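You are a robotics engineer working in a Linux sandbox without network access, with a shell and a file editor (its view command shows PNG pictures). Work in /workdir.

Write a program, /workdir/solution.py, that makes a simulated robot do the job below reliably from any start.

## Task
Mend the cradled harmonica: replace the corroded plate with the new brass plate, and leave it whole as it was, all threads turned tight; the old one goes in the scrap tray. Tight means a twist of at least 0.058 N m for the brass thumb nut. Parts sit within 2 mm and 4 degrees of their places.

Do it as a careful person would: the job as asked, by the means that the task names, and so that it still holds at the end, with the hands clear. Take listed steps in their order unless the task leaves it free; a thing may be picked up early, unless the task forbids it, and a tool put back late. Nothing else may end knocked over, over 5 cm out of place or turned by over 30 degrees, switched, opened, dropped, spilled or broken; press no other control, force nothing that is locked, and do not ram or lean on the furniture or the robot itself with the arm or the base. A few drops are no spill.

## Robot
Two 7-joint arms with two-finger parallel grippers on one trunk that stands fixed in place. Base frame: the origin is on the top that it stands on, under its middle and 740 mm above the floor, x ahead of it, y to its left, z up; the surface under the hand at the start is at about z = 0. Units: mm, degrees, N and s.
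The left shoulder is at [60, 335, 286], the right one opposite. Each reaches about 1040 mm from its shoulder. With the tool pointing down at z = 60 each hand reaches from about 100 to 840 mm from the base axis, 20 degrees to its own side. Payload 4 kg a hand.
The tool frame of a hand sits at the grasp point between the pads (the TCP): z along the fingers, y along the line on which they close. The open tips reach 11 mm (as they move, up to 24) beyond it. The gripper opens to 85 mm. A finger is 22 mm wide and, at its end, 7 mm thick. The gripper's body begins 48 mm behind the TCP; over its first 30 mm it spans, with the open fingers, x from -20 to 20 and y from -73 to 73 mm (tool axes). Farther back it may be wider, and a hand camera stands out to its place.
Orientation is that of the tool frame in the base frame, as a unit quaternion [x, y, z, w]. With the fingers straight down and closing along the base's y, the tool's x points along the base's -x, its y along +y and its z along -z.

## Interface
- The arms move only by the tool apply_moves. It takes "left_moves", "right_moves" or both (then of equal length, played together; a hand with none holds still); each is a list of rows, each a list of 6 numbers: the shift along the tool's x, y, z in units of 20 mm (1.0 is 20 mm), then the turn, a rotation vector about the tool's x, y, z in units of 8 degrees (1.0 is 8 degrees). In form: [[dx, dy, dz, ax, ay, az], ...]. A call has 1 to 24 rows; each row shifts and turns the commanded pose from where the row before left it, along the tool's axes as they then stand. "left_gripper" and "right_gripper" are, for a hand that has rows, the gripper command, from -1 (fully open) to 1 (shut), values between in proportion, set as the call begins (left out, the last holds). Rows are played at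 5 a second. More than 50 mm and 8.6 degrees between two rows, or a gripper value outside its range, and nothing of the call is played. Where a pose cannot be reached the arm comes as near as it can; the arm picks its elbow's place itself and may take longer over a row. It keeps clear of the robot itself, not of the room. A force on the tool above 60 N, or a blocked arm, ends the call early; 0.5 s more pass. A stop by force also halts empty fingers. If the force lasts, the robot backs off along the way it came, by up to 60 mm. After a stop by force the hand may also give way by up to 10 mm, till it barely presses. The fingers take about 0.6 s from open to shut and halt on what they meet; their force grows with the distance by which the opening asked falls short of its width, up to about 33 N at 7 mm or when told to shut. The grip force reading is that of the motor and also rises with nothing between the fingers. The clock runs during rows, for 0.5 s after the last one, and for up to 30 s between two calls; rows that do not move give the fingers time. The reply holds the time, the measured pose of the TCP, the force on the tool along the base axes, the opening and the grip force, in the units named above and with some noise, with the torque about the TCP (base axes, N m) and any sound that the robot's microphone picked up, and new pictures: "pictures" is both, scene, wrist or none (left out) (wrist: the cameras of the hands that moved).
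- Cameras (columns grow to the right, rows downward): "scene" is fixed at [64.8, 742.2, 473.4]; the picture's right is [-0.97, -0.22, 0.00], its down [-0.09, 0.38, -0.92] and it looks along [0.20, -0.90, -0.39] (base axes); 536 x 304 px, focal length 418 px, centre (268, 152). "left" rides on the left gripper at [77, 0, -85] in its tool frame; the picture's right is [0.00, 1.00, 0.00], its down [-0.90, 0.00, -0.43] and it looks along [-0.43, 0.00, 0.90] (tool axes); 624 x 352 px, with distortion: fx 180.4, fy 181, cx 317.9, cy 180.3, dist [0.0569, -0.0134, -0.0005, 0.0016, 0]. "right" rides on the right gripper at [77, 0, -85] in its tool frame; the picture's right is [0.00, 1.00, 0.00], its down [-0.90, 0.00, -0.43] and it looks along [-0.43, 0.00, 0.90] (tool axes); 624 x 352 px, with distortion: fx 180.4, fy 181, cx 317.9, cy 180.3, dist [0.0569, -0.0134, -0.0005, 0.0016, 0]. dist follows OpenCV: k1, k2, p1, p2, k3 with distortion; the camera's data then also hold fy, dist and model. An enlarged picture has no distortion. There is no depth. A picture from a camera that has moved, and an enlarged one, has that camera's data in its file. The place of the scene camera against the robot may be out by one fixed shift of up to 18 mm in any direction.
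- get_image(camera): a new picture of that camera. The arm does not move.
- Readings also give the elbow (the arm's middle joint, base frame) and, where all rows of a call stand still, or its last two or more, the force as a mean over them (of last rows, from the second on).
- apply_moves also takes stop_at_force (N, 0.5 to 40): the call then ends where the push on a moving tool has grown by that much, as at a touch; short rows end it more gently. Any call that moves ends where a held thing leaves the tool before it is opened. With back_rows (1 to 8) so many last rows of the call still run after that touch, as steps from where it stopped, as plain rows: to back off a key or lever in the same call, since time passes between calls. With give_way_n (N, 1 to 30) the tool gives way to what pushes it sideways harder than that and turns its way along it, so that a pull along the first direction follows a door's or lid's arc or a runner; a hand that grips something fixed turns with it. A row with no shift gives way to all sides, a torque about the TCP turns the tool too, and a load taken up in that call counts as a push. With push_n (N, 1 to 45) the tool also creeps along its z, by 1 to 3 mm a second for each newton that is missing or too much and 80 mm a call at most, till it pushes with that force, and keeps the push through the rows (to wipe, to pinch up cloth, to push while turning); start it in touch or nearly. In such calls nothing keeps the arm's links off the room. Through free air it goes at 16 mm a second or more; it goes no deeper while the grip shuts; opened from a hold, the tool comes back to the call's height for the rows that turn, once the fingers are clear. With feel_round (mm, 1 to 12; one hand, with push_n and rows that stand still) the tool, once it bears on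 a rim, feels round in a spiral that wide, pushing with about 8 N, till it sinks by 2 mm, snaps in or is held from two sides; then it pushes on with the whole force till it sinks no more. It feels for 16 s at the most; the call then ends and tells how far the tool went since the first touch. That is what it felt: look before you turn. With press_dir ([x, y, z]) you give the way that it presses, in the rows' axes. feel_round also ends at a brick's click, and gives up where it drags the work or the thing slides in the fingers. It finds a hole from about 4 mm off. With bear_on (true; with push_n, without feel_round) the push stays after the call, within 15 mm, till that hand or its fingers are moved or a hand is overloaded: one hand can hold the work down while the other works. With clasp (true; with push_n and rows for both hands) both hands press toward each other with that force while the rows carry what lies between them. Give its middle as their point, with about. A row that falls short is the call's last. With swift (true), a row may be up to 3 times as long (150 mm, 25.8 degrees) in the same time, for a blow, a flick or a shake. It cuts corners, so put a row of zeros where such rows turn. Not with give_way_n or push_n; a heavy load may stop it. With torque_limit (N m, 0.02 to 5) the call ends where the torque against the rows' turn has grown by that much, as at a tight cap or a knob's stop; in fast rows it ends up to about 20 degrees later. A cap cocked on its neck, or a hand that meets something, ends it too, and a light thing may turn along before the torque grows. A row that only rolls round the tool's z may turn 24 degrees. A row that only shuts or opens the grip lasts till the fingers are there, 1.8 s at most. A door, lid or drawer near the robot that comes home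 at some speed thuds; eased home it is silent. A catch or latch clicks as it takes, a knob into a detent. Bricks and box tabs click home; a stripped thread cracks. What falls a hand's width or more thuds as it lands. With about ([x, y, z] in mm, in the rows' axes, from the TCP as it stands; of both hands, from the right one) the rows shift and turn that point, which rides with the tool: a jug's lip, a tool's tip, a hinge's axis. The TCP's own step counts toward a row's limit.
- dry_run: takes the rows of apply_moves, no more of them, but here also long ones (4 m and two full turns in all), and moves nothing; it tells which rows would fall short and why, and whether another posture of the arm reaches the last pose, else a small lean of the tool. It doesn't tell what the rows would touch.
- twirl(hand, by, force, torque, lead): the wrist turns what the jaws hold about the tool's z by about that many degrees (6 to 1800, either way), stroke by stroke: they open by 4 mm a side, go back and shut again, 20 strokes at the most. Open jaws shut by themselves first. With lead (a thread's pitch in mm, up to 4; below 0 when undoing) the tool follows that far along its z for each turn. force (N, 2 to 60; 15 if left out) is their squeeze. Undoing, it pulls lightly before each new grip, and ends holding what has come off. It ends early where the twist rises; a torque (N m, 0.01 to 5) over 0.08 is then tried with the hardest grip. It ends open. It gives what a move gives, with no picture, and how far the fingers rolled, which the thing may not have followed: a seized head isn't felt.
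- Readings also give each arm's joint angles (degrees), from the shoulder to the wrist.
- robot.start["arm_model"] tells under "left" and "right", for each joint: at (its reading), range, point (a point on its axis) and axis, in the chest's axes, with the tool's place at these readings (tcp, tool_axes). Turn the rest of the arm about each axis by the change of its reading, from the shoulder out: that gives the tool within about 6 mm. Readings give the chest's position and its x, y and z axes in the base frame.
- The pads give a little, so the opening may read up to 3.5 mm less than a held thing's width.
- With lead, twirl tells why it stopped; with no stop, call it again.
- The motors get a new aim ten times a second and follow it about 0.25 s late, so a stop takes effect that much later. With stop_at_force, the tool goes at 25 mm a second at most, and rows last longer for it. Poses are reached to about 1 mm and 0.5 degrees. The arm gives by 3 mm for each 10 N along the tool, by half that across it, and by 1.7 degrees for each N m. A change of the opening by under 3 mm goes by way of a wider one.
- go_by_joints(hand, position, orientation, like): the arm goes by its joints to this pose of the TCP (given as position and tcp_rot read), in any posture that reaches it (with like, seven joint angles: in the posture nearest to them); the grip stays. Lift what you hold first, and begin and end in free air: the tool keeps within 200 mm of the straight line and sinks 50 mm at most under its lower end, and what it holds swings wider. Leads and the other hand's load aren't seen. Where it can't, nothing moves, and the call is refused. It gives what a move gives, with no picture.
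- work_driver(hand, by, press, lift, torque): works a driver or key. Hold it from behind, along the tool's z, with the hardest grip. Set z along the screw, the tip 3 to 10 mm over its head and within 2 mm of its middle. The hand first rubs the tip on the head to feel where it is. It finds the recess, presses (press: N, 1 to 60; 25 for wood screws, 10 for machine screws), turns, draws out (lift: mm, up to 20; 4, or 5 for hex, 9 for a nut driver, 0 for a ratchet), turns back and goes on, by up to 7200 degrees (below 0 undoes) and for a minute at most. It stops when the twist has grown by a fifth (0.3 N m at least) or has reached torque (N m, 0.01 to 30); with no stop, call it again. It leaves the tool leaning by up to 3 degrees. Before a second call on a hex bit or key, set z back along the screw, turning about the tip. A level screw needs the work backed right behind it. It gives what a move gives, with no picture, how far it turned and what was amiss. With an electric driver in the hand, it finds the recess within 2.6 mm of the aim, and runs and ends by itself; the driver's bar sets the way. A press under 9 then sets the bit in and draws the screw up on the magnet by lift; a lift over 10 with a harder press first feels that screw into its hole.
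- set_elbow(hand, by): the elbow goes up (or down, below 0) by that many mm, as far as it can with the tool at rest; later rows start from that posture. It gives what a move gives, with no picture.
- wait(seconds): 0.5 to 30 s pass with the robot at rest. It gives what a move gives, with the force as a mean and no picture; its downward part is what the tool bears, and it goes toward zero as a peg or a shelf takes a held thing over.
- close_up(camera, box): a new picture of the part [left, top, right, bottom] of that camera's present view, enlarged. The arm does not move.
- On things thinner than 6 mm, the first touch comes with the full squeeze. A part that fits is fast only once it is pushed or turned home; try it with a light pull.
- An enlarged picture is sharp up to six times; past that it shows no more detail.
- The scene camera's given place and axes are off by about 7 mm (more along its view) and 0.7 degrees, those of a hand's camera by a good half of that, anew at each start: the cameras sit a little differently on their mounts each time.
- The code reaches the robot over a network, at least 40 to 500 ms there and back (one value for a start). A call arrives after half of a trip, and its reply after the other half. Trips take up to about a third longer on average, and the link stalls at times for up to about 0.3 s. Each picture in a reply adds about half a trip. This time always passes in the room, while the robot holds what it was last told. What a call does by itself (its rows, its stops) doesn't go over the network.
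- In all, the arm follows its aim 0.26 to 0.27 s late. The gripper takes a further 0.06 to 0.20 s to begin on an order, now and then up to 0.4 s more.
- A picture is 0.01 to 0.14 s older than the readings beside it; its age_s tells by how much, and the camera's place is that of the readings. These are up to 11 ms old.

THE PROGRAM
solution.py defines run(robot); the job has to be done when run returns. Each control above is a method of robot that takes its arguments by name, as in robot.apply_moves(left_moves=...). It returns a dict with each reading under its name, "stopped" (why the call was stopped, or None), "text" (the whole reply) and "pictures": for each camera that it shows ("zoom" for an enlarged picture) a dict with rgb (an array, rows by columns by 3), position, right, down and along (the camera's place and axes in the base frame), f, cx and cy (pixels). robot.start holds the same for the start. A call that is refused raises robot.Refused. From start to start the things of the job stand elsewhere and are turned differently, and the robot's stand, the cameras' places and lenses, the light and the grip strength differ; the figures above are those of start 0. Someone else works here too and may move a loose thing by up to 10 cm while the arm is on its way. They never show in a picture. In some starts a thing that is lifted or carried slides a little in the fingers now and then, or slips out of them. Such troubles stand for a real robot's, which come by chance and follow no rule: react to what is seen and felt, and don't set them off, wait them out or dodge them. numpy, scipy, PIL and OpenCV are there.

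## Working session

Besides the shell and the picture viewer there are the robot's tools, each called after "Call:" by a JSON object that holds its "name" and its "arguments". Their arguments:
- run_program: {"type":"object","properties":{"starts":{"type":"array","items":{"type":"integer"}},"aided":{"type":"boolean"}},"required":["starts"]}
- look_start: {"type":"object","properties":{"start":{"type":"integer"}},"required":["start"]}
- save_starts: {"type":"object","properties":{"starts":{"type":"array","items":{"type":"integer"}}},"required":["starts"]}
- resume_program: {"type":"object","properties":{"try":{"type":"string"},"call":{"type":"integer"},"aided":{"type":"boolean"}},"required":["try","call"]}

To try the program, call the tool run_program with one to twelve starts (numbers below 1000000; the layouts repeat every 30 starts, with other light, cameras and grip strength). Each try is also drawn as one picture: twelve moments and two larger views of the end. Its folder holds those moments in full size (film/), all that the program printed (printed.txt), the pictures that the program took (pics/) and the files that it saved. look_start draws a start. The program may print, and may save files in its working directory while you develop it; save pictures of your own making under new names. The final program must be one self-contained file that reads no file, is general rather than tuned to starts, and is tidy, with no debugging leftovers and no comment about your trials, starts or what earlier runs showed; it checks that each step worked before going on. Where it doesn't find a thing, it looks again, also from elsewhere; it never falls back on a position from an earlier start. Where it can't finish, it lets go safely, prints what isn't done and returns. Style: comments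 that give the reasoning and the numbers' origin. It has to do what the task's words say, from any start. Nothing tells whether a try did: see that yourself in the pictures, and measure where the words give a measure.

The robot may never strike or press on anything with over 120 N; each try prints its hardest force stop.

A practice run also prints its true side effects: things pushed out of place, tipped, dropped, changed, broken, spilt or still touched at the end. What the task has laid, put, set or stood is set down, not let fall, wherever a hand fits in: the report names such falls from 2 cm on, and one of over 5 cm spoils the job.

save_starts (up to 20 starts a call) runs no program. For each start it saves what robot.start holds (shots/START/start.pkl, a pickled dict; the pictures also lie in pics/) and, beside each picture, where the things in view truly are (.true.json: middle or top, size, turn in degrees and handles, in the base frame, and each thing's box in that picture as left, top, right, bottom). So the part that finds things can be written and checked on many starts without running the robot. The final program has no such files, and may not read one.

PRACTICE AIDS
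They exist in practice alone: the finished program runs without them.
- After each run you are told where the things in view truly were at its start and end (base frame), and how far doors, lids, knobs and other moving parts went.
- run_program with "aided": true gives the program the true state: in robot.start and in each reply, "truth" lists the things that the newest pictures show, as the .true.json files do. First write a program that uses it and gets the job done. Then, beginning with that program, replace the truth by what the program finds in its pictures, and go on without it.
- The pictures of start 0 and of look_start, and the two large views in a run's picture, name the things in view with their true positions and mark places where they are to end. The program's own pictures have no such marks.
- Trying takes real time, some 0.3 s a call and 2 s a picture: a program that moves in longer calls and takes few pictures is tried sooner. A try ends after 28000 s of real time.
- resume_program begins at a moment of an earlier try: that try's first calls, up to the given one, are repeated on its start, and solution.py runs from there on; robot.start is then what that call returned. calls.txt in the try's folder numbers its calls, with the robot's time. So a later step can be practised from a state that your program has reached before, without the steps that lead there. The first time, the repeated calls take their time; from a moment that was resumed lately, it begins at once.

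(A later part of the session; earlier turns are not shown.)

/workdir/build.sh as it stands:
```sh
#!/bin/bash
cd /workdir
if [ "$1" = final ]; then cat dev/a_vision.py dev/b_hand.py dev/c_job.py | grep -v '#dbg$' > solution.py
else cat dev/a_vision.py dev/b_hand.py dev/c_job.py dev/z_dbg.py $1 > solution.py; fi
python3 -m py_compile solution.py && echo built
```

```bash
cd /workdir && sed -n 1,420p dev/c_job.py
```

```text
# ---------------------------------------------------------------- the job

HOVER = 90.0
NUT_TIPS = 48.2
SWING = 157.5
TRAY = (200.0, 70.0)
TRAY_RIMS = (20, 23, 26, 29)
TWIST = 0.11
NUTS = (0, 1)


def name_of(thing):
    return f"{('left', 'right')[thing]} nut" if thing in NUTS else thing.name


class Job:
    def __init__(self, robot):
        self.robot = robot
        self.hand = Hand(robot)
        self.studs = None
        self.tray = None
        self.spots = {}
        self.places = {}
        self.hold = None
        self.stack = [OLD, COMB, SILVER, COVER]

    @property
    def middle(self):
        return self.studs.mean(0)

    @property
    def heading(self):
        return heading_of(self.studs[0] - self.studs[1])

    # ------------------------------------------------------------ looking

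    def hover(self, target, aside=0.0, heights=(HOVER, 150, 210)):
        """Brings the camera straight over the target, or so far to one side of it."""
        for z in heights:
            for heading in (90, 180, 135, 225, 45):
                points = [at_height(target - along(heading) * CAMERA[0] + along(heading + 90) * side, z)
                          for side in (aside, -aside)]
                for point in sorted(points, key=lambda p: apart(p, self.middle)):
                    if in_reach(point, heading):
                        return self.hand.travel(point, heading)
        raise Trouble("the hand can't get to where it has to look")

    def overlook(self, near):
        """Yields at one high viewpoint after another round the place."""
        for heading, shift in ((180, (0, 0)), (90, (0, 0)), (180, (-50, -130)), (180, (-50, 130))):
            point = at_height(near - along(heading) * 35, 235) + [*shift, 0]
            while not in_reach(point, heading):
                point += 0.1 * (np.array([280, 30, 235]) - point)
            self.hand.travel(point, heading)
            yield

    def pinpoint(self, guess, radii):
        """A hole's place in space, from straight above and from 70 mm aside; also the first picture."""
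        self.hover(guess)
        first = self.hand.look_at(guess, 25)
        a = find_ring(first, [guess] + [at_height(guess, z) for z in range(4, 60, 13)], radii, 15)
        if a is None:
            return None, first
        self.hover(a, 70)
        second = self.hand.look_at(first.slide(a, 28), 25)
        b = find_ring(second, [first.slide(a, z) for z in range(1, 64, 5)], radii, 2.5)
        return None if b is None else crossing(first, a, second, b), first

    def measure(self, part, guess):
        """The place of the part, from its two holes and its red dot, or None if it isn't near the guess."""
        holes, dots = [], []
        for hole, outward in list(zip(holes_of(part, guess), (guess.heading, guess.heading + 180)))[::-1]:
            hole, view = self.pinpoint(hole, [HOLE])
            if hole is None:
                return None
            holes.insert(0, hole)
            dots.insert(0, redness(view, hole, outward))
        if dots[1] > dots[0] + 0.25:
            holes.reverse()
        axis = holes[0] - holes[1]
        place = Place(np.mean(holes, 0) - [0, 0, part.face], heading_of(axis), np.degrees(np.arcsin(axis[2] / 146)))
        log("measure", part.name, place, "span", np.linalg.norm(axis), "dots", np.array(dots))  #dbg
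        if abs(np.linalg.norm(axis) - 2 * HALF_SPAN) > 2:
            return None
        # All parts have the same holes, so those of the stack and of the other parts are ruled out.
        if all(min(apart(hole, stud) for stud in self.studs) < 1.5 for hole in holes):
            return None
        for other, there in self.places.items():
            if other not in (part, *NUTS) and apart(there.centre, place.centre) < 4:
                if abs(there.centre[2] + other.face - place.centre[2] - part.face) < 0.9:
                    return None
        return place

    def locate(self, part):
        """Finds the part: first where it was left, then from high up."""
        last = self.places[part]
        place = self.measure(part, last)
        for _ in () if place else self.overlook(last.centre):
            found = find_boxes(self.hand.look(), last.centre, 170, (12, 28, 44), (LENGTH, part.width), part.colour, 6)
            known = [self.middle] + [there.centre for other, there in self.places.items() if other != part]
            found.sort(key=lambda fit: 0.4 * (min(apart(fit[1].centre, k) for k in known) < 8) - fit[0])
            guesses = [Place(box.centre, toward(box.heading, last.heading)) for _, box in found[:3]]
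            place = next(filter(None, (self.measure(part, guess) for guess in guesses)), None)
            if place:
                break
        if place is None:
            raise Trouble(f"the {part.name} isn't to be seen")
        # The height that it was left at is known better than two pictures can tell it.
        if abs(place.centre[2] - last.centre[2]) < 1.3 and abs(place.pitch - last.pitch) < 1:
            place = Place(at_height(place.centre, last.centre[2]), place.heading, last.pitch)
        self.places[part] = place
        return place

    def locate_nut(self, end):
        last, other = self.places[end], self.places.get(1 - end)
        elsewhere = other.centre if other else self.studs[1 - end]

        def guesses():
            yield last.centre + [0, 0, NUT_HEIGHT]
            for _ in self.overlook(last.centre):
                near = at_height(last.centre, BOARD + NUT_HEIGHT)
                found = find_nuts(self.hand.look_at(near, 140), near, 140, 4)
                yield from [guess for guess in found if apart(guess, elsewhere) > 10][:3]

        for guess in guesses():
            top, _ = self.pinpoint(guess, NUT_RINGS)
            log("nut top", top)  #dbg
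            if top is not None and apart(top, elsewhere) > 6:
                foot = top[2] - NUT_HEIGHT
                self.places[end] = Place(at_height(top, BOARD if abs(foot - BOARD) < 1.5 else foot), last.heading)
                return self.places[end]
        raise Trouble(f"the {name_of(end)} isn't to be seen")

    def locate_tray(self):
        for _ in self.overlook(self.tray.centre):
            (score, tray), = find_boxes(self.hand.look(), self.tray.centre, 250, TRAY_RIMS, TRAY, "red", 1)
            if score > 0.6:
                self.tray = tray
                return
        raise Trouble("the scrap tray isn't to be seen")

    def sight_stud(self, end, radii, top, reach=6.0, z=HOVER):
        """Measures a stud, or the nut on it. From 94 mm back the camera sees past the end of a held part."""
        guess, heading = at_height(self.studs[end], top), self.heading
        self.hand.travel(at_height(guess - along(heading) * 94, z), heading)
        view = self.hand.look_at(guess, 25)
        middle = find_ring(view, [guess], radii, reach)
        if middle is None:
            raise Trouble("the harmonica isn't where it was")
        self.studs[end] = at_height(middle, STUD_TIP)
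        return view

    def measure_studs(self, z=HOVER):
        for end in (1, 0):
            self.sight_stud(end, STUD_RINGS, STUD_TIP, z=z)
        log("studs", self.studs.ravel(), apart(*self.studs))  #dbg
        if abs(apart(*self.studs) - 2 * HALF_SPAN) > 1.5:
            raise Trouble("the studs aren't to be made out")

    def feel(self, point, highest, lowest):
        """The height of what lies under the nearly shut fingertips, or None if it is lower than that."""
        hand, tips = self.hand, tip_reach(14)
        hand.travel(at_height(point, HOVER), self.heading, width=14)
        hand.move(at_height(point, highest + 4 + tips), step=15)
        height = hand.p[2] - tips if hand.sink(lowest + tips) else None
        height = height and hand.p[2] - tips
        hand.rise(HOVER)
        log("felt", height)  #dbg
        return height

    # ------------------------------------------------------------ getting ready

    def clear_left_arm(self):
        start = self.robot.start
        here, to_tool = np.array(start["left_position"]), Rot.from_quat(start["left_tcp_rot"]).inv()
        rows = []
        for shift in (np.array([0, 0, max(340 - here[2], 1)]), at_height([290, 570] - here[:2], 0)):
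            n = int(np.linalg.norm(shift) / 40) + 1
            rows += [[*map(float, to_tool.apply(shift) / (20 * n)), 0.0, 0.0, 0.0]] * n
        self.robot.apply_moves(left_moves=rows)

    def survey(self):
        """Finds the harmonica, and the rough places of the brass plate and the tray."""
        hand, area = self.hand, np.array([255.0, 30.0, 0.0])
        hand.rise(310, step=25)
        for _ in self.overlook(area):
            view = hand.look()
            (_, brass), = find_boxes(view, area, 330, [RAIL + BRASS.top], (LENGTH, BRASS.width), "brass", 1)
            (_, self.tray), = find_boxes(view, area, 330, [25], TRAY, "red", 1)
            for _, rough in find_boxes(view, area, 330, [42], (166, 32), "metal", 2):
                self.studs = at_height(rough.centre, STUD_TIP) + np.outer([1, -1], along(rough.heading)) * HALF_SPAN
                if self.calibrate():
                    view.remount(hand.mount)
                    _, brass = find_boxes(view, brass.centre, 25, [RAIL + BRASS.top], (LENGTH, BRASS.width), "brass", 1)[0]
                    self.places[BRASS] = Place(at_height(brass.centre, RAIL), brass.heading)
                    return
        raise Trouble("the harmonica isn't to be seen")

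    def calibrate(self):
        """Fits the error of the camera's mount to eight sightings of one nut, then measures both."""
        hand, top = self.hand, NUT_SEAT + NUT_HEIGHT
        hand.travel(at_height(self.middle + [73, 0, 0], 150), 180, width=36)
        (_, box), = find_boxes(hand.look(), self.middle, 25, [44], (166, 32), "metal", 1)
        self.studs = at_height(box.centre, STUD_TIP) + np.outer([1, -1], along(box.heading)) * HALF_SPAN
        end = int(self.middle[1] > 70)
        guess = at_height(self.studs[end], top)
        poses = [(180, (73, 0, 100)), (180, (73, 0, 40)), (180, (-10, 0, 45)), (90, (80, 55, 40)),
                 (90, (80, -55, 40)), (90, (-60, 0, 40)), (10, (30, 0, 40)), (90, (73, 0, 40))]
        sightings, misses, mount = [], 0, hand.mount

        def misfit(x):
            errors = [x[:6] / [4, 4, 5, 0.4, 0.4, 0.4]]
            for view, pixel in sightings:
                view.remount(x[:6])
                miss = view.pixels(at_height(x[6:], top)) - pixel
                errors.append(miss / view.lens * np.linalg.norm(view.eye - guess) / 0.1)
            return np.concatenate(errors)

        for heading, offset in poses:
            hand.travel(guess - facing(heading).apply(offset), heading, width=60)
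            view = hand.look_at(guess, 25)
            hole = find_ring(view, [guess], NUT_RINGS, 18)
            if hole is None:
                misses += 1
                if misses > 2:
                    hand.mount = mount
                    return False
                continue
            sightings.append((view, view.pixels(hole)))
            fit = least_squares(misfit, np.r_[hand.mount, hole[:2]], loss="soft_l1", f_scale=3)
            hand.mount, guess = fit.x[:6], at_height(fit.x[6:], top)
        log("mount", hand.mount, "nut", guess, "misfit", np.abs(fit.fun[6:]).max() * 0.1)  #dbg
        self.studs += at_height(guess - self.studs[end], 0)
        hand.grip(36)
        dots = {}
        for end in (1, 0):
            view = self.sight_stud(end, NUT_RINGS, top, 16)
            dots[end] = redness(view, at_height(self.studs[end], top - 6), self.heading + 180 * end)
        log("studs", self.studs.ravel(), "dots", dots)  #dbg
        if dots[1] > dots[0] + 0.25:
            self.studs = self.studs[::-1].copy()
        return abs(apart(*self.studs) - 2 * HALF_SPAN) < 2

    def plan_spots(self):
        next(self.overlook(self.middle + [30, 0, 0]))
        room = FreeRoom(self.hand.look_at(at_height(self.middle + [45, 0, 0], BOARD), 170), self.middle)
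        for part in (COMB, COVER):
            self.spots[part] = room.claim(self.middle, self.heading, [(LENGTH + 8, 36), (30, 62)])
        for end in NUTS:
            self.spots[end] = room.claim(self.studs[end], self.heading, [(30, 50)])

    def touch_board(self):
        """The readings of height are off by up to 2 mm, which is more than a plate is thick."""
        height = self.feel(self.spots[COMB].centre, BOARD + 4, BOARD - 4)
        if height is None or height > BOARD + 3:
            raise Trouble("the board isn't at the height that it should be")
        self.hand.z_error += height - BOARD
        self.hand.read(self.hand.reply)
        self.hand.anchor()

    # ------------------------------------------------------------ handling the long parts

    def close_on(self, part, place, lean):
        """Squeezes with about 25 N and notes how the part lies in the hand."""
        hand = self.hand
        hand.grip(part.width - 7)
        hand.play(STILL * 2)
        shift = frame(place).inv().apply(hand.p - place.centre)
        log("grasp", part.name, hand.width, "shift", shift, "lean", lean)  #dbg
        if abs(hand.width - part.width) > (1.5 if abs(lean) > 20 else 1.0):
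            hand.grip(part.width + 6)
            return False
        hand.held_width, self.hold = hand.width, Hold(shift * [1, 0, 1], lean)
        return True

    def lift(self, part, place):
        """Straight up till clear of the studs, then level at carrying height."""
        hand, drop = self.hand, LENGTH / 2 * abs(np.sin(np.radians(place.pitch)))
        point, heading, lean = pose_for(Place(at_height(place.centre, CARRY), place.heading), self.hold)
        near_studs = apart(place.centre, self.middle) < LENGTH and place.centre[2] + drop > 26
        if not hand.draw_up(hand.p[2] + (max(STUD_TIP + 1 - place.centre[2], 4) if near_studs else 4)):
            raise Trouble(f"the {part.name} is caught")
        hand.rise(point[2], step=10)
        if place.pitch:
            hand.move(at_height(point, hand.p[2]), heading, lean)
        state(self)  #dbg

    def lift_off(self, part):
        """Takes the topmost part off the studs."""
        hand = self.hand
        self.measure_studs()
        place = Place(at_height(self.middle, part.seat), self.heading)
        point = place.centre + [0, 0, part.tips + tip_reach(part.width)]
        hand.travel(point + [0, 0, 10], place.heading, width=part.width + 6)
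        hand.settle(point, place.heading, high=0.5)
        if not self.close_on(part, place, 0.0):
            raise Trouble(f"the fingers missed the {part.name}")
        self.stack.remove(part)
        self.lift(part, place)
        self.holes_in_hand(part)

    def pick_up(self, part, place, goal):
        """Grips a lying part wherever the fingers get down beside it, by the middle if they can."""
        hand, tips = self.hand, tip_reach(part.width)
        for offset in (0, 35, -35, 60, -60, 80, -80):
            for leans, needed in (((0, -6, 6, -12, 12), 3.4), ((35, -30, 25, -25), 1.1)):
                for lean in leans:
                    sin, cos = np.sin(np.radians(lean)), np.cos(np.radians(lean))
                    corner = np.clip(0.3 * lean, -8, 8)
                    hold = Hold(np.array([offset - tips * sin + corner * cos, 0, tips * cos + 11 * abs(sin)]), lean)
                    poses = [pose_for(at._replace(centre=at_height(at.centre, z)), hold)
                             for at in (place, goal) for z in (at.centre[2], CARRY)]
                    if all(in_reach(*pose) for pose in poses):
                        break
                else:
                    continue
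                level, heading, slant = pose_for(place, hold)
                hand.travel(at_height(level, max(HOVER, level[2] + 30)), heading, slant, part.width + 5)
                above = level + [0, 0, part.top + (4 if offset == 0 == lean else 14)]
                hand.move(above, step=12)
                hand.settle(above, heading, slant, across=0.8, high=2.5)
                hand.sink(level[2] + part.tips, 1.5)
                overlap = level[2] + part.top - hand.p[2]
                log("overlap", offset, lean, overlap)  #dbg
                if overlap > needed and self.close_on(part, place, lean):
                    return self.lift(part, place)
                hand.rise(HOVER)
                if overlap > needed:
                    raise Trouble(f"the fingers missed the {part.name}")
                if overlap < 1.1 or part.top > 3:
                    break
        raise Trouble(f"the fingers don't get down beside the {part.name}")

    def holes_in_hand(self, part):
        """The held part's holes in the tool's axes. Their distance shows whether it has tilted or slid."""
        hand = self.hand
        guesses = [hand.p + hand.turn.apply([x, 0, self.hold.shift[2] - part.face]) for x in (HALF_SPAN, -HALF_SPAN)]
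        holes = [find_ring(hand.look_at(guess), [guess], [HOLE], 8) for guess in guesses]
        if holes[0] is None or holes[1] is None:
            return None
        holes = hand.turn.inv().apply(np.array(holes) - hand.p)
        log("in hand", holes.ravel(), "span", apart(*holes))  #dbg
        return holes if abs(apart(*holes) - 2 * HALF_SPAN) < 2.5 else None

    def set_down(self, thing, place, clearance=18.0, force=2.5):
        """Carries what is held there, sinks till it rests and lets go."""
        hand = self.hand
        point, heading, lean = pose_for(place, self.hold)
        hand.travel(point + [0, 0, clearance], heading, lean)
        hand.sink(point[2] - 16, force)
        log("set down", name_of(thing), hand.p[2] - point[2])  #dbg
        self.places[thing] = place
        hand.grip(hand.width + 4.5)
        self.hold = None
        hand.move(hand.p + [0, 0, 10], step=5)

    def parking(self, thing):
        """Where a thing waits. A plate goes on a thicker part, so that the fingertips get below it."""
        if thing in self.spots:
            return self.spots[thing]
        stool = COVER if thing is SILVER else COMB
        under = self.places[stool]
        return Place(under.centre + [0, 0, stool.top], under.heading)

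    def park(self, part):
        if part in self.stack:
            self.lift_off(part)
        else:
            self.pick_up(part, self.locate(part), self.parking(part))
        self.set_down(part, self.parking(part))

    def take(self, part):
        """Gets the part into the upright hand, by its middle; after any other grip it takes it anew."""
        for _ in range(3):
            left_at = self.places[part].centre[2]
            place = self.locate(part)
            level = place.centre[2] == left_at
            if not level and part not in self.spots:
                self.check_stool(part, place)
                place = self.locate(part)
            self.pick_up(part, place, self.parking(part))
            if level and self.hold.lean == 0 and abs(self.hold.shift[0]) < 3:
                return
            self.set_down(part, self.parking(part))
        raise Trouble(f"the {part.name} can't be got straight into the hand")

    def check_stool(self, part, place):
        stool = COVER if part is SILVER else COMB
        if self.places[stool].centre[2] + stool.top > place.centre[2] + 3:
            self.locate(stool)

    def scrap(self, part):
        """Lays the old plate in the tray."""
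        hand = self.hand
        self.locate_tray()
        if part in self.stack:
            self.lift_off(part)
        else:
            self.pick_up(part, self.locate(part), self.locate_goal())
        for _ in range(4):
            goal = self.in_tray()
            over = goal._replace(centre=at_height(goal.centre, CARRY + 1.4 * abs(goal.pitch)))
            hand.travel(*pose_for(over, self.hold))
            view = hand.look()
            (score, tray), = find_boxes(view, self.tray.centre, 120, TRAY_RIMS, TRAY, "red", 1)
            if score < 0.4:
                raise Trouble("the scrap tray isn't where it was")
            stayed, self.tray = apart(tray.centre, self.tray.centre) < 8, tray
            if stayed:
                break
        goal = self.in_tray()
        self.set_down(part, goal, 24 + 1.4 * abs(goal.pitch), 5 if goal.pitch else 2.5)
        # Open fingers nearly fill the tray's width and could take it along.
        hand.grip(20)
        self.places[part] = goal._replace(pitch=0.0)
        if not self.scrapped():
            raise Trouble("the corroded plate isn't in the tray")
```

```bash
cd /workdir && sed -n '421,$p' dev/c_job.py
```

```text
    def locate_goal(self):
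        return Place(at_height(self.tray.centre, 13), toward(self.tray.heading, self.places[OLD].heading))

    def in_tray(self):
        """The plate's place on the tray's floor, tilted if the hand gets there in no other way."""
        for pitch in (0, -4, 4, -8, 8, -12, 12, -16, 16, -22, 22):
            place = Place(self.tray.centre - [0, 0, 16], toward(self.tray.heading, self.hand.heading), pitch)
            if all(in_reach(*pose_for(place._replace(centre=place.centre + [0, 0, up]), self.hold)) for up in (0, 45)):
                return place
        raise Trouble("the scrap tray is out of reach")

    def scrapped(self):
        place = self.locate(OLD)
        inside = np.abs(frame(self.tray).inv().apply(holes_of(OLD, place) - self.tray.centre))
        return bool((inside[:, :2] < [94, 24]).all() and place.centre[2] < self.tray.centre[2] - 4)

    def install(self, part):
        """Lowers a part over the studs."""
        hand = self.hand
        if part in self.stack:
            return
        self.measure_studs()
        self.take(part)
        depth = self.hold.shift[2]
        for attempt in range(4):
            before = self.studs[0].copy()
            self.sight_stud(0, STUD_RINGS, STUD_TIP, z=CARRY + depth)
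            if attempt or apart(before, self.studs[0]) > 0.7:
                self.measure_studs(CARRY + depth)
            holes = self.holes_in_hand(part)
            if holes is None:
                raise Trouble(f"the {part.name} has slid in the fingers")
            near, far = holes
            heading = self.heading + np.degrees(np.arctan2(near[1] - far[1], 2 * HALF_SPAN))
            inside = near - (near - far) / np.linalg.norm(near - far) * HALF_SPAN
            point = at_height(self.middle - facing(heading).apply(inside), STUD_TIP + 3.5 + depth)
            hand.move(at_height(point, hand.p[2]), heading, step=8)
            hand.settle(point, heading, across=0.4, high=1.2, askew=0.3)
            hand.sink(part.seat + depth - 3)
            log("fit", part.name, hand.p[2] - depth - part.seat, (hand.p - point)[:2])  #dbg
            if hand.p[2] - depth < part.seat + 1.3:
                hand.grip(part.width + 8)
                self.hold = None
                self.stack.append(part)
                del self.places[part]
                state(self)  #dbg
                return
            hand.draw_up(CARRY + depth)
        raise Trouble(f"the {part.name} doesn't go over the studs")

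    # ------------------------------------------------------------ handling the nuts

    def regrip_nut(self, end, heading, squeeze=9):
        """Lets go, rolls back to the heading and takes hold again round the stud's axis."""
        hand = self.hand
        hand.held_width = None
        if abs(hand.heading - heading) > 5:
            hand.roll(hand.heading - heading, 21)
        hand.settle(at_height(self.studs[end], NUT_TIPS + tip_reach(14)), heading, askew=1.5)
        hand.grip(squeeze)
        if not 11.5 < hand.width < 15.5:
            raise Trouble(f"the fingers missed the {name_of(end)}")

    def remove_nut(self, end):
        hand = self.hand
        if end in self.places:
            self.pick_nut(end)
            return self.set_down(end, self.spots[end])
        self.sight_stud(end, NUT_RINGS, NUT_SEAT + NUT_HEIGHT + 2)
        hand.travel(at_height(self.studs[end], HOVER), 90 - SWING, width=22)
        for stroke in range(12):
            self.regrip_nut(end, 90 - SWING, 9 if stroke else 0)
            hand.roll(-2 * SWING)
            if stroke < 6:
                continue
            # A light pull tells: a nut that is still on its thread pulls back with over 1 N.
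            hand.held_width, rest = hand.width, hand.p[2]
            self.hold = Hold(np.array([0, 0, rest - NUT_FREE]), 0.0)
            hand.draw_up(rest + 2.5)
            hand.play(STILL * 5)
            if hand.force[2] > -0.6 and hand.draw_up(rest + CARRY + 3 - NUT_FREE):
                return self.set_down(end, self.spots[end])
            hand.move(at_height(hand.p, rest))
            self.hold = None
        raise Trouble(f"the {name_of(end)} doesn't come off")

    def pick_nut(self, end):
        hand, place = self.hand, self.locate_nut(end)
        point = place.centre + [0, 0, NUT_TIPS - NUT_FREE + tip_reach(14)]
        for turn in (0, 90, 45, -45):
            heading = (place.heading + turn) % 180 or 180
            hand.travel(at_height(point, HOVER), heading, width=21)
            hand.move(point + [0, 0, 12], step=12)
            hand.settle(point + [0, 0, 12], heading, across=0.6, high=2)
            hand.sink(point[2] + 0.3)
            if hand.p[2] < point[2] + 2:
                hand.grip(8)
                log("nut grip", hand.width, hand.p - point)  #dbg
                if not 11.5 < hand.width < 15.5:
                    raise Trouble(f"the fingers missed the {name_of(end)}")
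                hand.held_width, self.hold = hand.width, Hold(np.array([0, 0, hand.p[2] - place.centre[2]]), 0.0)
                return hand.rise(CARRY + 3 + self.hold.shift[2], step=10)
            hand.rise(HOVER)
        raise Trouble(f"the fingers don't get down beside the {name_of(end)}")

    def start_nut(self, end):
        """Sets the held nut on its stud and gives it the first turn, pressing lightly."""
        hand, depth, heading = self.hand, self.hold.shift[2], 90 + SWING
        for _ in range(4):
            self.sight_stud(end, STUD_RINGS, STUD_TIP, z=CARRY + 3 + depth)
            guess = hand.p + hand.turn.apply([0, 0, depth - NUT_HEIGHT])
            hole = find_ring(hand.look_at(guess), [guess], NUT_RINGS[:1], 6)
            if hole is None or apart(hole, guess) > 2.5:
                raise Trouble(f"the {name_of(end)} has slid in the fingers")
            inside = hand.turn.inv().apply(hole - hand.p)
            point = at_height(self.studs[end] - facing(heading).apply(inside), STUD_TIP + 3 + depth)
            hand.travel(at_height(point, hand.p[2]), heading)
            hand.settle(point, heading, across=0.35, high=1.2)
            hand.sink(NUT_FREE + depth - 3)
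            log("nut foot", hand.p[2] - depth, (hand.p - point)[:2], "inside", inside)  #dbg
            if abs(hand.p[2] - depth - NUT_FREE) < 1:
                hand.roll(2 * SWING, push_n=2)
                self.hold = None
                del self.places[end]
                return
            hand.draw_up(CARRY + 3 + depth)
        raise Trouble(f"the {name_of(end)} doesn't go onto its stud")

    def fit_nut(self, end):
        hand = self.hand
        if end in self.places:
            self.pick_nut(end)
            self.start_nut(end)
        else:
            self.sight_stud(end, NUT_RINGS, NUT_SEAT + NUT_HEIGHT + 2)
            hand.travel(at_height(self.studs[end], HOVER), 90 + SWING, width=22)
        for stroke in range(9):
            self.regrip_nut(end, 90 + SWING)
            if hand.roll(2 * SWING, torque_limit=0.06):
                break
        state(self)  #dbg
        self.regrip_nut(end, 180)
        for _ in range(4):
            reply = hand.twirl(by=360, force=60, torque=TWIST)
            state(self)  #dbg
            if "twist" in (reply["stopped"] or "") and abs(reply["fingers rolled"]) < 25:
                break
        else:
            raise Trouble(f"the {name_of(end)} doesn't get tight")
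        hand.grip(24)
        top = self.feel(self.studs[end] + [4.5, 0, 0] * np.zeros(3), NUT_FREE + NUT_HEIGHT, NUT_SEAT)
        if top is None or abs(top - NUT_SEAT - NUT_HEIGHT) > 1.2:
            raise Trouble(f"the {name_of(end)} isn't down on the cover")

    # ------------------------------------------------------------ the whole

    def recover(self, thing, trouble):
        """Gets the hand free after a setback and notes where the thing is to be looked for."""
        hand = self.hand
        if self.hold and hand.held_width:
            try:
                hand.rise(CARRY + self.hold.shift[2])
                self.set_down(thing, self.parking(thing))
            except Slipped:
                pass
        if self.hold:
            under = hand.p - frame(Place(hand.p, hand.heading)).apply(self.hold.shift)
            self.places[thing], self.hold = Place(at_height(under, BOARD), heading_of(along(hand.heading))), None
            hand.grip(hand.width + 10)
            hand.rise(HOVER)
            self.fell_on_studs(thing)
        elif hand.p[2] < HOVER - 5:
            hand.grip(hand.width + 6)
            hand.rise(HOVER)

    def fell_on_studs(self, thing):
        """What slips out right over the studs may simply have slid back down them."""
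        under = self.places[thing].centre
        if thing in NUTS:
            if apart(under, self.studs[thing]) < 6 and apart(self.locate_nut(thing).centre, self.studs[thing]) < 1.5:
                del self.places[thing]
        elif apart(under, self.middle) < 6:
            top = self.feel(self.middle, STUD_TIP + thing.top, thing.seat - 2)
            if top and abs(top - thing.seat - thing.top) < 0.9:
                del self.places[thing]
                self.stack.append(thing)

    def persist(self, step, thing):
        for attempt in range(5):
            try:
                step(thing)
                return self.hand.rise(HOVER)
            except Trouble as trouble:
                print(f"{name_of(thing)}: {trouble}")
                log("SETBACK", step.__name__, name_of(thing), trouble)  #dbg
                state(self)  #dbg
                self.recover(thing, trouble)
        raise Trouble(f"five tries with the {name_of(thing)} failed")

    def mend(self):
        self.clear_left_arm()
        self.survey()
        self.plan_spots()
        self.touch_board()
        for end in (1, 0):
            self.persist(self.remove_nut, end)
        for part in (COVER, SILVER, COMB):
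            self.persist(self.park, part)
        self.persist(self.scrap, OLD)
        for part in (BRASS, COMB, SILVER, COVER):
            self.persist(self.install, part)
        for end in (1, 0):
            self.persist(self.fit_nut, end)
        self.hand.rise(160)
        print("done")


def run(robot):
    robot = Logged(robot)  #dbg
    Job(robot).mend()
```

```bash
cd /workdir && ./build.sh && ls runs | tail -5
```

```text
built
024_start6
024_start9
025_start0
025_start3
025_start4
```

Call:
{"name": "run_program", "arguments": {"starts": [12,2,5,14], "aided": true}}

```text
start 12: the program crashed; ended at 1153 s after 743 calls; force stops 0; side effects: harp blow is still touched; harp lid is still touched; picture: runs/026_start12/film.png
truly, at the start (base frame, mm): brass plate middle [262.0, -170.0, 18.0], turned -90.0 degrees; wooden comb middle [267.0, 45.0, 33.0], turned -90.0 degrees; silver plate middle [267.0, 45.0, 39.0], turned -90.0 degrees; top cover middle [267.0, 45.0, 43.0], turned -90.0 degrees; brass thumb nut middle [267.0, 118.0, 47.0], turned -90.0 degrees; brass thumb nut middle [267.0, -28.0, 47.0], turned -90.0 degrees; corroded plate middle [267.0, 45.0, 28.0], turned -90.0 degrees; harp scrap top [367.0, -165.0, 13.0], turned -90.0 degrees; harmonica leaflet middle [559.0, 10.0, 133.0], turned -84.0 degrees; repair board middle [312.0, 45.0, 13.0], turned -90.0 degrees; scrap tray middle [367.0, -165.0, 19.0], turned -90.0 degrees; lower cover middle [267.0, 45.0, 34.0], turned -90.0 degrees; trackball ball middle [287.0, -369.0, 31.0], turned 84.0 degrees; blue patch lead middle [412.0, -351.0, 3.0]; blue plug middle [509.0, -328.0, 6.0], turned -90.0 degrees; small white dish middle [287.0, -369.0, 10.0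], turned -96.0 degrees
truly, at the end (base frame, mm): brass plate middle [272.0, 172.0, 28.0], turned -93.0 degrees; wooden comb middle [272.0, 172.0, 34.0], turned -93.0 degrees; silver plate middle [253.0, 16.0, 66.0], turned -90.0 degrees; top cover middle [267.0, 16.0, 50.0], turned -90.0 degrees; brass thumb nut middle [278.0, 292.0, 15.0], turned 155.0 degrees; brass thumb nut middle [265.0, 55.0, 15.0], turned 154.0 degrees; corroded plate middle [358.0, -41.0, 14.0], turned -93.0 degrees; harp scrap top [360.0, -44.0, 13.0], turned -93.0 degrees; scrap tray middle [360.0, -44.0, 19.0], turned -93.0 degrees; lower cover middle [272.0, 172.0, 34.0], turned -93.0 degrees; repair board middle [317.0, 168.0, 13.0], turned -93.0 degrees; harmonica leaflet middle [559.0, 10.0, 133.0], turned -84.0 degrees; red t-shirt middle [397.0, 634.0, 48.0]; white tub middle [375.0, 625.0, 43.0], turned -90.0 degrees; red patch lead middle [421.0, 487.0, 3.0]; trackball ball middle [287.0, -369.0, 31.0], turned 84.0 degrees
brass plate: the brass plate can't be got straight into the hand
silver plate: the fingers missed the silver plate
Traceback (most recent call last):
  File "solution.py", line 1140, in run
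    Job(robot).mend()
    ~~~~~~~~~~~~~~~^^
  File "solution.py", line 1131, in mend
    self.persist(self.install, part)
    ~~~~~~~~~~~~^^^^^^^^^^^^^^^^^^^^
  File "solution.py", line 1111, in persist
    step(thing)
    ~~~~^^^^^^^
  File "solution.py", line 949, in install
    self.measure_studs(CARRY + depth)
    ~~~~~~~~~~~~~~~~~~^^^^^^^^^^^^^^^
  File "solution.py", line 657, in measure_studs
    self.sight_stud(end, STUD_RINGS, STUD_TIP, z=z)
    ~~~~~~~~~~~~~~~^^^^^^^^^^^^^^^^^^^^^^^^^^^^^^^^
  File "solution.py", line 647, in sight_stud
    self.hand.travel(at_height(guess - along(heading) * 94, z), heading)
    ~~~~~~~~~~~~~~~~^^^^^^^^^^^^^^^^^^^^^^^^^^^^^^^^^^^^^^^^^^^^^^^^^^^^
  File "solution.py", line 448, in travel
    self.move(at_height(point, z), heading, lean, width=width, still=1)
    ~~~~~~~~~^^^^^^^^^^^^^^^^^^^^^^^^^^^^^^^^^^^^^^^^^^^^^^^^^^^^^^^^^^
  File "solution.py", line 414, in move
    stop = self.play(rows + STILL * still, width)
  File "solution.py", line 389, in play
    self.read(self.robot.apply_moves(right_moves=some.tolist(), **how))
              ~~~~~~~~~~~~~~~~~~~~~~^^^^^^^^^^^^^^^^^^^^^^^^^^^^^^^^^^
  File "solution.py", line 1168, in g
    log('JUMP', x['name'], old, '->', _short(x), 'call', _S['n'], 'hand', _S['p'])
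                                      ~~~~~~^^^
  File "solution.py", line 1154, in _short
    return '%s %s y%d t%d z%s' % (w[0][:4] + w[-1][:1], [int(v) for v in x['centre']], x['yaw'], x['tilt'], [int(v) for v in x['foot_top_z']])
                                                                                       ~^^^^^^^
KeyError: 'yaw'

start 2: the program crashed; ended at 954 s after 546 calls; force stops 0; side effects: none; picture: runs/026_start2/film.png
truly, at the start (base frame, mm): brass plate middle [262.0, -170.0, 18.0], turned -90.0 degrees; wooden comb middle [267.0, 45.0, 33.0], turned -90.0 degrees; silver plate middle [267.0, 45.0, 39.0], turned -90.0 degrees; top cover middle [267.0, 45.0, 43.0], turned -90.0 degrees; brass thumb nut middle [267.0, 118.0, 47.0], turned -90.0 degrees; brass thumb nut middle [267.0, -28.0, 47.0], turned -90.0 degrees; corroded plate middle [267.0, 45.0, 28.0], turned -90.0 degrees; harp scrap top [166.0, -181.0, 4.0], turned -96.0 degrees; harmonica leaflet middle [556.0, 17.0, 133.0], turned -97.0 degrees; repair board middle [312.0, 45.0, 13.0], turned -90.0 degrees; blue patch lead middle [412.0, -351.0, 3.0]; blue plug middle [509.0, -328.0, 6.0], turned -90.0 degrees; trackball ball middle [276.0, -366.0, 31.0], turned 95.0 degrees; blue plug middle [509.0, -373.0, 6.0], turned -90.0 degrees; red plug middle [509.0, 419.0, 6.0], turned -90.0 degrees; small white dish middle [276.0, -366.0, 10.0], turned -85.0 degrees
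truly, at the end (base frame, mm): brass plate middle [262.0, -170.0, 18.0], turned -90.0 degrees; wooden comb middle [330.0, 46.0, 14.0], turned -90.0 degrees; silver plate middle [372.0, -74.0, 16.0], turned -90.0 degrees; top cover middle [372.0, -71.0, 12.0], turned -90.0 degrees; brass thumb nut middle [268.0, 164.0, 15.0], turned 157.0 degrees; brass thumb nut middle [268.0, -69.0, 15.0], turned 157.0 degrees; corroded plate middle [165.0, -182.0, 5.0], turned -95.0 degrees; harp scrap top [166.0, -181.0, 4.0], turned -96.0 degrees; scrap tray middle [166.0, -181.0, 10.0], turned -96.0 degrees; lower cover middle [267.0, 46.0, 34.0], turned -90.0 degrees; repair board middle [312.0, 45.0, 13.0], turned -90.0 degrees; trackball ball middle [276.0, -366.0, 31.0], turned 95.0 degrees; small white dish middle [276.0, -366.0, 10.0], turned -85.0 degrees; blue patch lead middle [412.0, -351.0, 3.0]; red t-shirt middle [397.0, 633.0, 48.0]; harmonica leaflet middle [556.0, 17.0, 133.0], turned -97.0 degrees
corroded plate: the scrap tray isn't where it was
corroded plate: the scrap tray isn't where it was
corroded plate: a move was stopped (out of reach)
corroded plate: a move was stopped (out of reach)
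corroded plate: a move was stopped (out of reach)
Traceback (most recent call last):
  File "solution.py", line 1140, in run
    Job(robot).mend()
    ~~~~~~~~~~~~~~~^^
  File "solution.py", line 1129, in mend
    self.persist(self.scrap, OLD)
    ~~~~~~~~~~~~^^^^^^^^^^^^^^^^^
  File "solution.py", line 1118, in persist
    raise Trouble(f"five tries with the {name_of(thing)} failed")
<run_path>.Trouble: five tries with the corroded plate failed

start 5: the program crashed; ended at 1075 s after 608 calls; force stops 0; side effects: none; picture: runs/026_start5/film.png
truly, at the start (base frame, mm): brass plate middle [262.0, -220.0, 18.0], turned -90.0 degrees; wooden comb middle [267.0, -5.0, 33.0], turned -90.0 degrees; silver plate middle [267.0, -5.0, 39.0], turned -90.0 degrees; top cover middle [267.0, -5.0, 43.0], turned -90.0 degrees; brass thumb nut middle [267.0, 68.0, 47.0], turned -90.0 degrees; brass thumb nut middle [267.0, -78.0, 47.0], turned -90.0 degrees; corroded plate middle [267.0, -5.0, 28.0], turned -90.0 degrees; harp scrap top [367.0, -215.0, 13.0], turned -90.0 degrees; harmonica leaflet middle [548.0, -74.0, 133.0], turned -88.0 degrees; scrap tray middle [367.0, -215.0, 19.0], turned -90.0 degrees; blue plug middle [509.0, -378.0, 6.0], turned -90.0 degrees; blue patch lead middle [412.0, -401.0, 3.0]; repair board middle [312.0, -5.0, 13.0], turned -90.0 degrees; blue plug middle [509.0, -423.0, 6.0], turned -90.0 degrees; lower cover middle [267.0, -5.0, 34.0], turned -90.0 degrees; trackball ball middle [283.0, -398.0, 31.0], turned 93.0 degrees
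truly, at the end (base frame, mm): brass plate middle [268.0, -5.0, 28.0], turned -90.0 degrees; wooden comb middle [267.0, -5.0, 34.0], turned -90.0 degrees; silver plate middle [380.0, 43.0, 16.0], turned -98.0 degrees; top cover middle [383.0, 44.0, 12.0], turned -99.0 degrees; brass thumb nut middle [268.0, 115.0, 15.0], turned 157.0 degrees; brass thumb nut middle [266.0, -119.0, 15.0], turned 157.0 degrees; corroded plate middle [368.0, -210.0, 14.0], turned -90.0 degrees; harp scrap top [368.0, -215.0, 13.0], turned -90.0 degrees; repair board middle [312.0, -5.0, 13.0], turned -90.0 degrees; lower cover middle [267.0, -5.0, 34.0], turned -90.0 degrees; harmonica leaflet middle [548.0, -74.0, 133.0], turned -88.0 degrees; scrap tray middle [368.0, -215.0, 19.0], turned -90.0 degrees; red t-shirt middle [397.0, 583.0, 48.0]; white tub middle [375.0, 575.0, 43.0], turned -90.0 degrees; red plug middle [509.0, 369.0, 6.0], turned -90.0 degrees; red patch lead middle [412.0, 392.0, 3.0]
silver plate: the fingers missed the silver plate
silver plate: the fingers missed the silver plate
silver plate: the fingers missed the silver plate
silver plate: the fingers missed the silver plate
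silver plate: the fingers missed the silver plate
Traceback (most recent call last):
  File "solution.py", line 1140, in run
    Job(robot).mend()
    ~~~~~~~~~~~~~~~^^
  File "solution.py", line 1131, in mend
    self.persist(self.install, part)
    ~~~~~~~~~~~~^^^^^^^^^^^^^^^^^^^^
  File "solution.py", line 1118, in persist
    raise Trouble(f"five tries with the {name_of(thing)} failed")
<run_path>.Trouble: five tries with the silver plate failed

start 14: the program crashed; ended at 1138 s after 670 calls; force stops 0; side effects: none; picture: runs/026_start14/film.png
truly, at the start (base frame, mm): brass plate middle [212.0, -20.0, 18.0], turned -90.0 degrees; wooden comb middle [217.0, 195.0, 33.0], turned -90.0 degrees; silver plate middle [217.0, 195.0, 39.0], turned -90.0 degrees; top cover middle [217.0, 195.0, 43.0], turned -90.0 degrees; brass thumb nut middle [217.0, 268.0, 47.0], turned -90.0 degrees; brass thumb nut middle [217.0, 122.0, 47.0], turned -90.0 degrees; corroded plate middle [217.0, 195.0, 28.0], turned -90.0 degrees; harp scrap top [135.0, -2.0, 10.0], turned 81.0 degrees; harmonica leaflet middle [500.0, 192.0, 133.0], turned -92.0 degrees; red plug middle [459.0, 568.0, 6.0], turned -90.0 degrees; red patch lead middle [362.0, 592.0, 3.0]; red plug middle [459.0, 614.0, 6.0], turned -90.0 degrees; blue plug middle [459.0, -178.0, 6.0], turned -90.0 degrees; blue patch lead middle [362.0, -201.0, 3.0]; lower cover middle [217.0, 195.0, 34.0], turned -90.0 degrees; trackball ball middle [238.0, -213.0, 31.0], turned 76.0 degrees
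truly, at the end (base frame, mm): brass plate middle [212.0, -20.0, 18.0], turned -90.0 degrees; wooden comb middle [279.0, 194.0, 14.0], turned -92.0 degrees; silver plate middle [325.0, 243.0, 16.0], turned -90.0 degrees; top cover middle [325.0, 241.0, 12.0], turned -90.0 degrees; brass thumb nut middle [217.0, 315.0, 15.0], turned 157.0 degrees; brass thumb nut middle [218.0, 80.0, 15.0], turned 157.0 degrees; corroded plate middle [277.0, 194.0, 20.0], turned -90.0 degrees; harp scrap top [134.0, -2.0, 10.0], turned 82.0 degrees; repair board middle [262.0, 195.0, 13.0], turned -90.0 degrees; lower cover middle [218.0, 194.0, 34.0], turned -90.0 degrees; harmonica leaflet middle [500.0, 192.0, 133.0], turned -92.0 degrees; scrap tray middle [134.0, -2.0, 16.0], turned 82.0 degrees; red patch lead middle [362.0, 592.0, 3.0]; red t-shirt middle [347.0, 783.0, 48.0]; red plug middle [459.0, 568.0, 6.0], turned -90.0 degrees; red plug middle [459.0, 614.0, 6.0], turned -90.0 degrees
corroded plate: the scrap tray isn't where it was
corroded plate: the scrap tray isn't where it was
corroded plate: the corroded plate isn't to be seen
corroded plate: the corroded plate isn't to be seen
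corroded plate: the scrap tray isn't where it was
Traceback (most recent call last):
  File "solution.py", line 1140, in run
    Job(robot).mend()
    ~~~~~~~~~~~~~~~^^
  File "solution.py", line 1129, in mend
    self.persist(self.scrap, OLD)
    ~~~~~~~~~~~~^^^^^^^^^^^^^^^^^
  File "solution.py", line 1118, in persist
    raise Trouble(f"five tries with the {name_of(thing)} failed")
<run_path>.Trouble: five tries with the corroded plate failed
```

```bash
cd /workdir && grep -E "SETBACK|JUMP|measure|claim|twirl|felt|^fit|overlap|grasp|set down|in hand|studs" runs/026_start12/log.txt | cut -c1-230 | tail -70
```

```text
studs [265.72 117.88  47.5  265.55 -27.93  47.5 ] 145.803
JUMP white tub [375.0, 625.0, 43.0] -> whitt [375, -535, 43] y-90 t0 z[0, 85] call 318 hand [ 332.7 -246.    88.5]
JUMP white tub [375.0, -535.0, 43.0] -> whitt [375, 625, 43] y-90 t0 z[0, 85] call 330 hand [ 294.7 -173.5  234.7]
JUMP white tub [375.0, 625.0, 43.0] -> whitt [375, -535, 43] y-90 t0 z[0, 85] call 333 hand [ 335.3 -242.8   91.1]
measure brass plate Place(centre=array([ 366.21, -160.18,   14.22]), heading=np.float64(86.16033528926323), pitch=np.float64(0.22947902315601526)) span 147.884 dots [0.92 0.49]
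JUMP white tub [375.0, -535.0, 43.0] -> whitt [375, 625, 43] y-90 t0 z[0, 85] call 360 hand [325.1  44.6  89.5]
measure comb Place(centre=array([323.87,  46.17,   9.79]), heading=np.float64(90.09419893488939), pitch=np.float64(-0.08494008000628363)) span 145.581 dots [0.89 0.44]
JUMP white tub [375.0, 625.0, 43.0] -> whitt [375, -535, 43] y-90 t0 z[0, 85] call 364 hand [ 360.  -310.2   88.3]
measure brass plate Place(centre=array([ 370.15, -154.67,   13.33]), heading=np.float64(89.22208872559412), pitch=np.float64(-0.12242044486628277)) span 136.106 dots [0.89 0.64]
JUMP white tub [375.0, -535.0, 43.0] -> whitt [375, 625, 43] y-90 t0 z[0, 85] call 372 hand [ 303.1 -162.7  234.9]
JUMP white tub [375.0, 625.0, 43.0] -> whitt [375, -535, 43] y-90 t0 z[0, 85] call 377 hand [ 338.9 -243.6   89.9]
measure brass plate Place(centre=array([ 260.93, -169.4 ,   17.07]), heading=np.float64(89.991049358711), pitch=np.float64(-0.006663212791899078)) span 146.45 dots [0.94 0.31]
overlap 0 0 5.07
grasp brass plate 30.0 shift [-0.71  0.63 20.23] lean 0
JUMP white tub [375.0, -535.0, 43.0] -> whitt [375, 625, 43] y-90 t0 z[0, 85] call 399 hand [324.9  46.   73.3]
set down brass plate 0.07
measure brass plate Place(centre=array([329.05,  47.56,  19.08]), heading=np.float64(86.57626533464139), pitch=np.float64(0.46903371789287324)) span 147.611 dots [0.85 0.74]
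overlap 0 0 0.7
overlap 35 0 0.7
overlap -35 0 6.2
grasp brass plate 30.1 shift [-34.73   0.17  20.1 ] lean 0
set down brass plate 3.3
measure brass plate Place(centre=array([325.76,  46.87,  19.34]), heading=np.float64(84.95033758268602), pitch=np.float64(0.37857849092779905)) span 147.855 dots [0.85 0.36]
overlap 0 0 3.3
overlap 0 35 6.577
grasp brass plate 30.2 shift [-6.    0.03 20.9 ] lean 35
set down brass plate 0.1
SETBACK install brass plate the brass plate can't be got straight into the hand
studs [265.49 118.2   47.5  265.67 -27.93  47.5 ] 146.13
measure brass plate Place(centre=array([327.04,  45.97,  18.98]), heading=np.float64(89.26532564465381), pitch=np.float64(-0.23976600252300137)) span 147.624 dots [0.83 0.32]
overlap 0 0 0.9
overlap 35 0 0.8
overlap -35 0 2.5
overlap -35 35 5.377
grasp brass plate 30.6 shift [-41.78   0.6   22.  ] lean 35
set down brass plate 0.2
measure brass plate Place(centre=array([326.23,  46.01,  18.76]), heading=np.float64(90.3895115058088), pitch=np.float64(0.41675890957254735)) span 147.689 dots [0.87 0.61]
overlap 0 0 5.4
grasp brass plate 29.8 shift [ 0.69  0.43 20.1 ] lean 0
in hand [ 69.7   -1.25  18.3  -74.96  -0.38  18.3 ] span 144.664
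fit brass plate -0.0 [0.19 0.18]
studs [265.6  118.44  47.5  265.86 -27.13  47.5 ] 145.574
measure comb Place(centre=array([324.25,  46.74,  10.03]), heading=np.float64(91.32704223875487), pitch=np.float64(0.11622747247592632)) span 145.693 dots [0.88 0.44]
overlap 0 0 9.225
grasp comb 27.8 shift [-1.02  0.87 24.5 ] lean 0
in hand [ 73.23   0.52  14.5  -72.58  -0.95  14.51] span 145.817
fit comb -0.2 [-0.22  0.01]
studs [265.48 118.79  47.5  266.02 -27.33  47.5 ] 146.124
measure silver plate Place(centre=array([379.21,  93.18,  14.57]), heading=np.float64(86.32672045961846), pitch=np.float64(-0.0481244174975022)) span 147.742 dots [0.82 0.13]
overlap 0 0 1.6
overlap 0 35 6.377
grasp silver plate 30.5 shift [-6.91  0.26 20.8 ] lean 35
set down silver plate 0.0
measure silver plate Place(centre=array([379.51,  92.03,  14.73]), heading=np.float64(89.37320349288615), pitch=np.float64(0.019244417070784694)) span 148.358 dots [0.81 0.07]
measure silver plate Place(centre=array([379.61,  92.01,  14.66]), heading=np.float64(89.4839389916653), pitch=np.float64(0.6390524176308922)) span 147.982 dots [0.75 0.08]
overlap 0 0 2.7
overlap 0 35 2.477
grasp silver plate 22.2 shift [-6.22  1.35 26.1 ] lean 35
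SETBACK install silver plate the fingers missed the silver plate
studs [265.65 118.89  47.5  265.95 -27.44  47.5 ] 146.33
measure silver plate Place(centre=array([376.04,  91.88,  15.68]), heading=np.float64(88.9956241893234), pitch=np.float64(0.08319883352261989)) span 147.935 dots [0.84 0.11]
overlap 0 0 6.5
JUMP silver plate [372.0, 91.0, 17.0] -> silvp [362, 90, 28] y-91 t90 z[11, 44] call 734 hand [375.5  92.2  33.9]
grasp silver plate 29.0 shift [ 0.21  0.74 19.2 ] lean 0
JUMP brass plate [267.0, 44.0, 28.0] -> brasp [272, 172, 28] y-93 t0 z[27, 29] call 743 hand [266.8  18.1  71.7]
JUMP wooden comb [267.0, 45.0, 34.0] -> woodc [272, 172, 34] y-93 t0 z[29, 39] call 743 hand [266.8  18.1  71.7]
JUMP corroded plate [363.0, -161.0, 14.0] -> corrp [358, -41, 14] y-93 t0 z[13, 15] call 743 hand [266.8  18.1  71.7]
JUMP scrap tray [365.0, -165.0, 19.0] -> scrat [360, -44, 19] y-93 t0 z[9, 29] call 743 hand [266.8  18.1  71.7]
JUMP lower cover [267.0, 45.0, 34.0] -> lowec [272, 172, 34] y-93 t0 z[21, 48] call 743 hand [266.8  18.1  71.7]
JUMP repair board [312.0, 45.0, 13.0] -> repab [317, 168, 13] y-93 t0 z[0, 25] call 743 hand [266.8  18.1  71.7]
```

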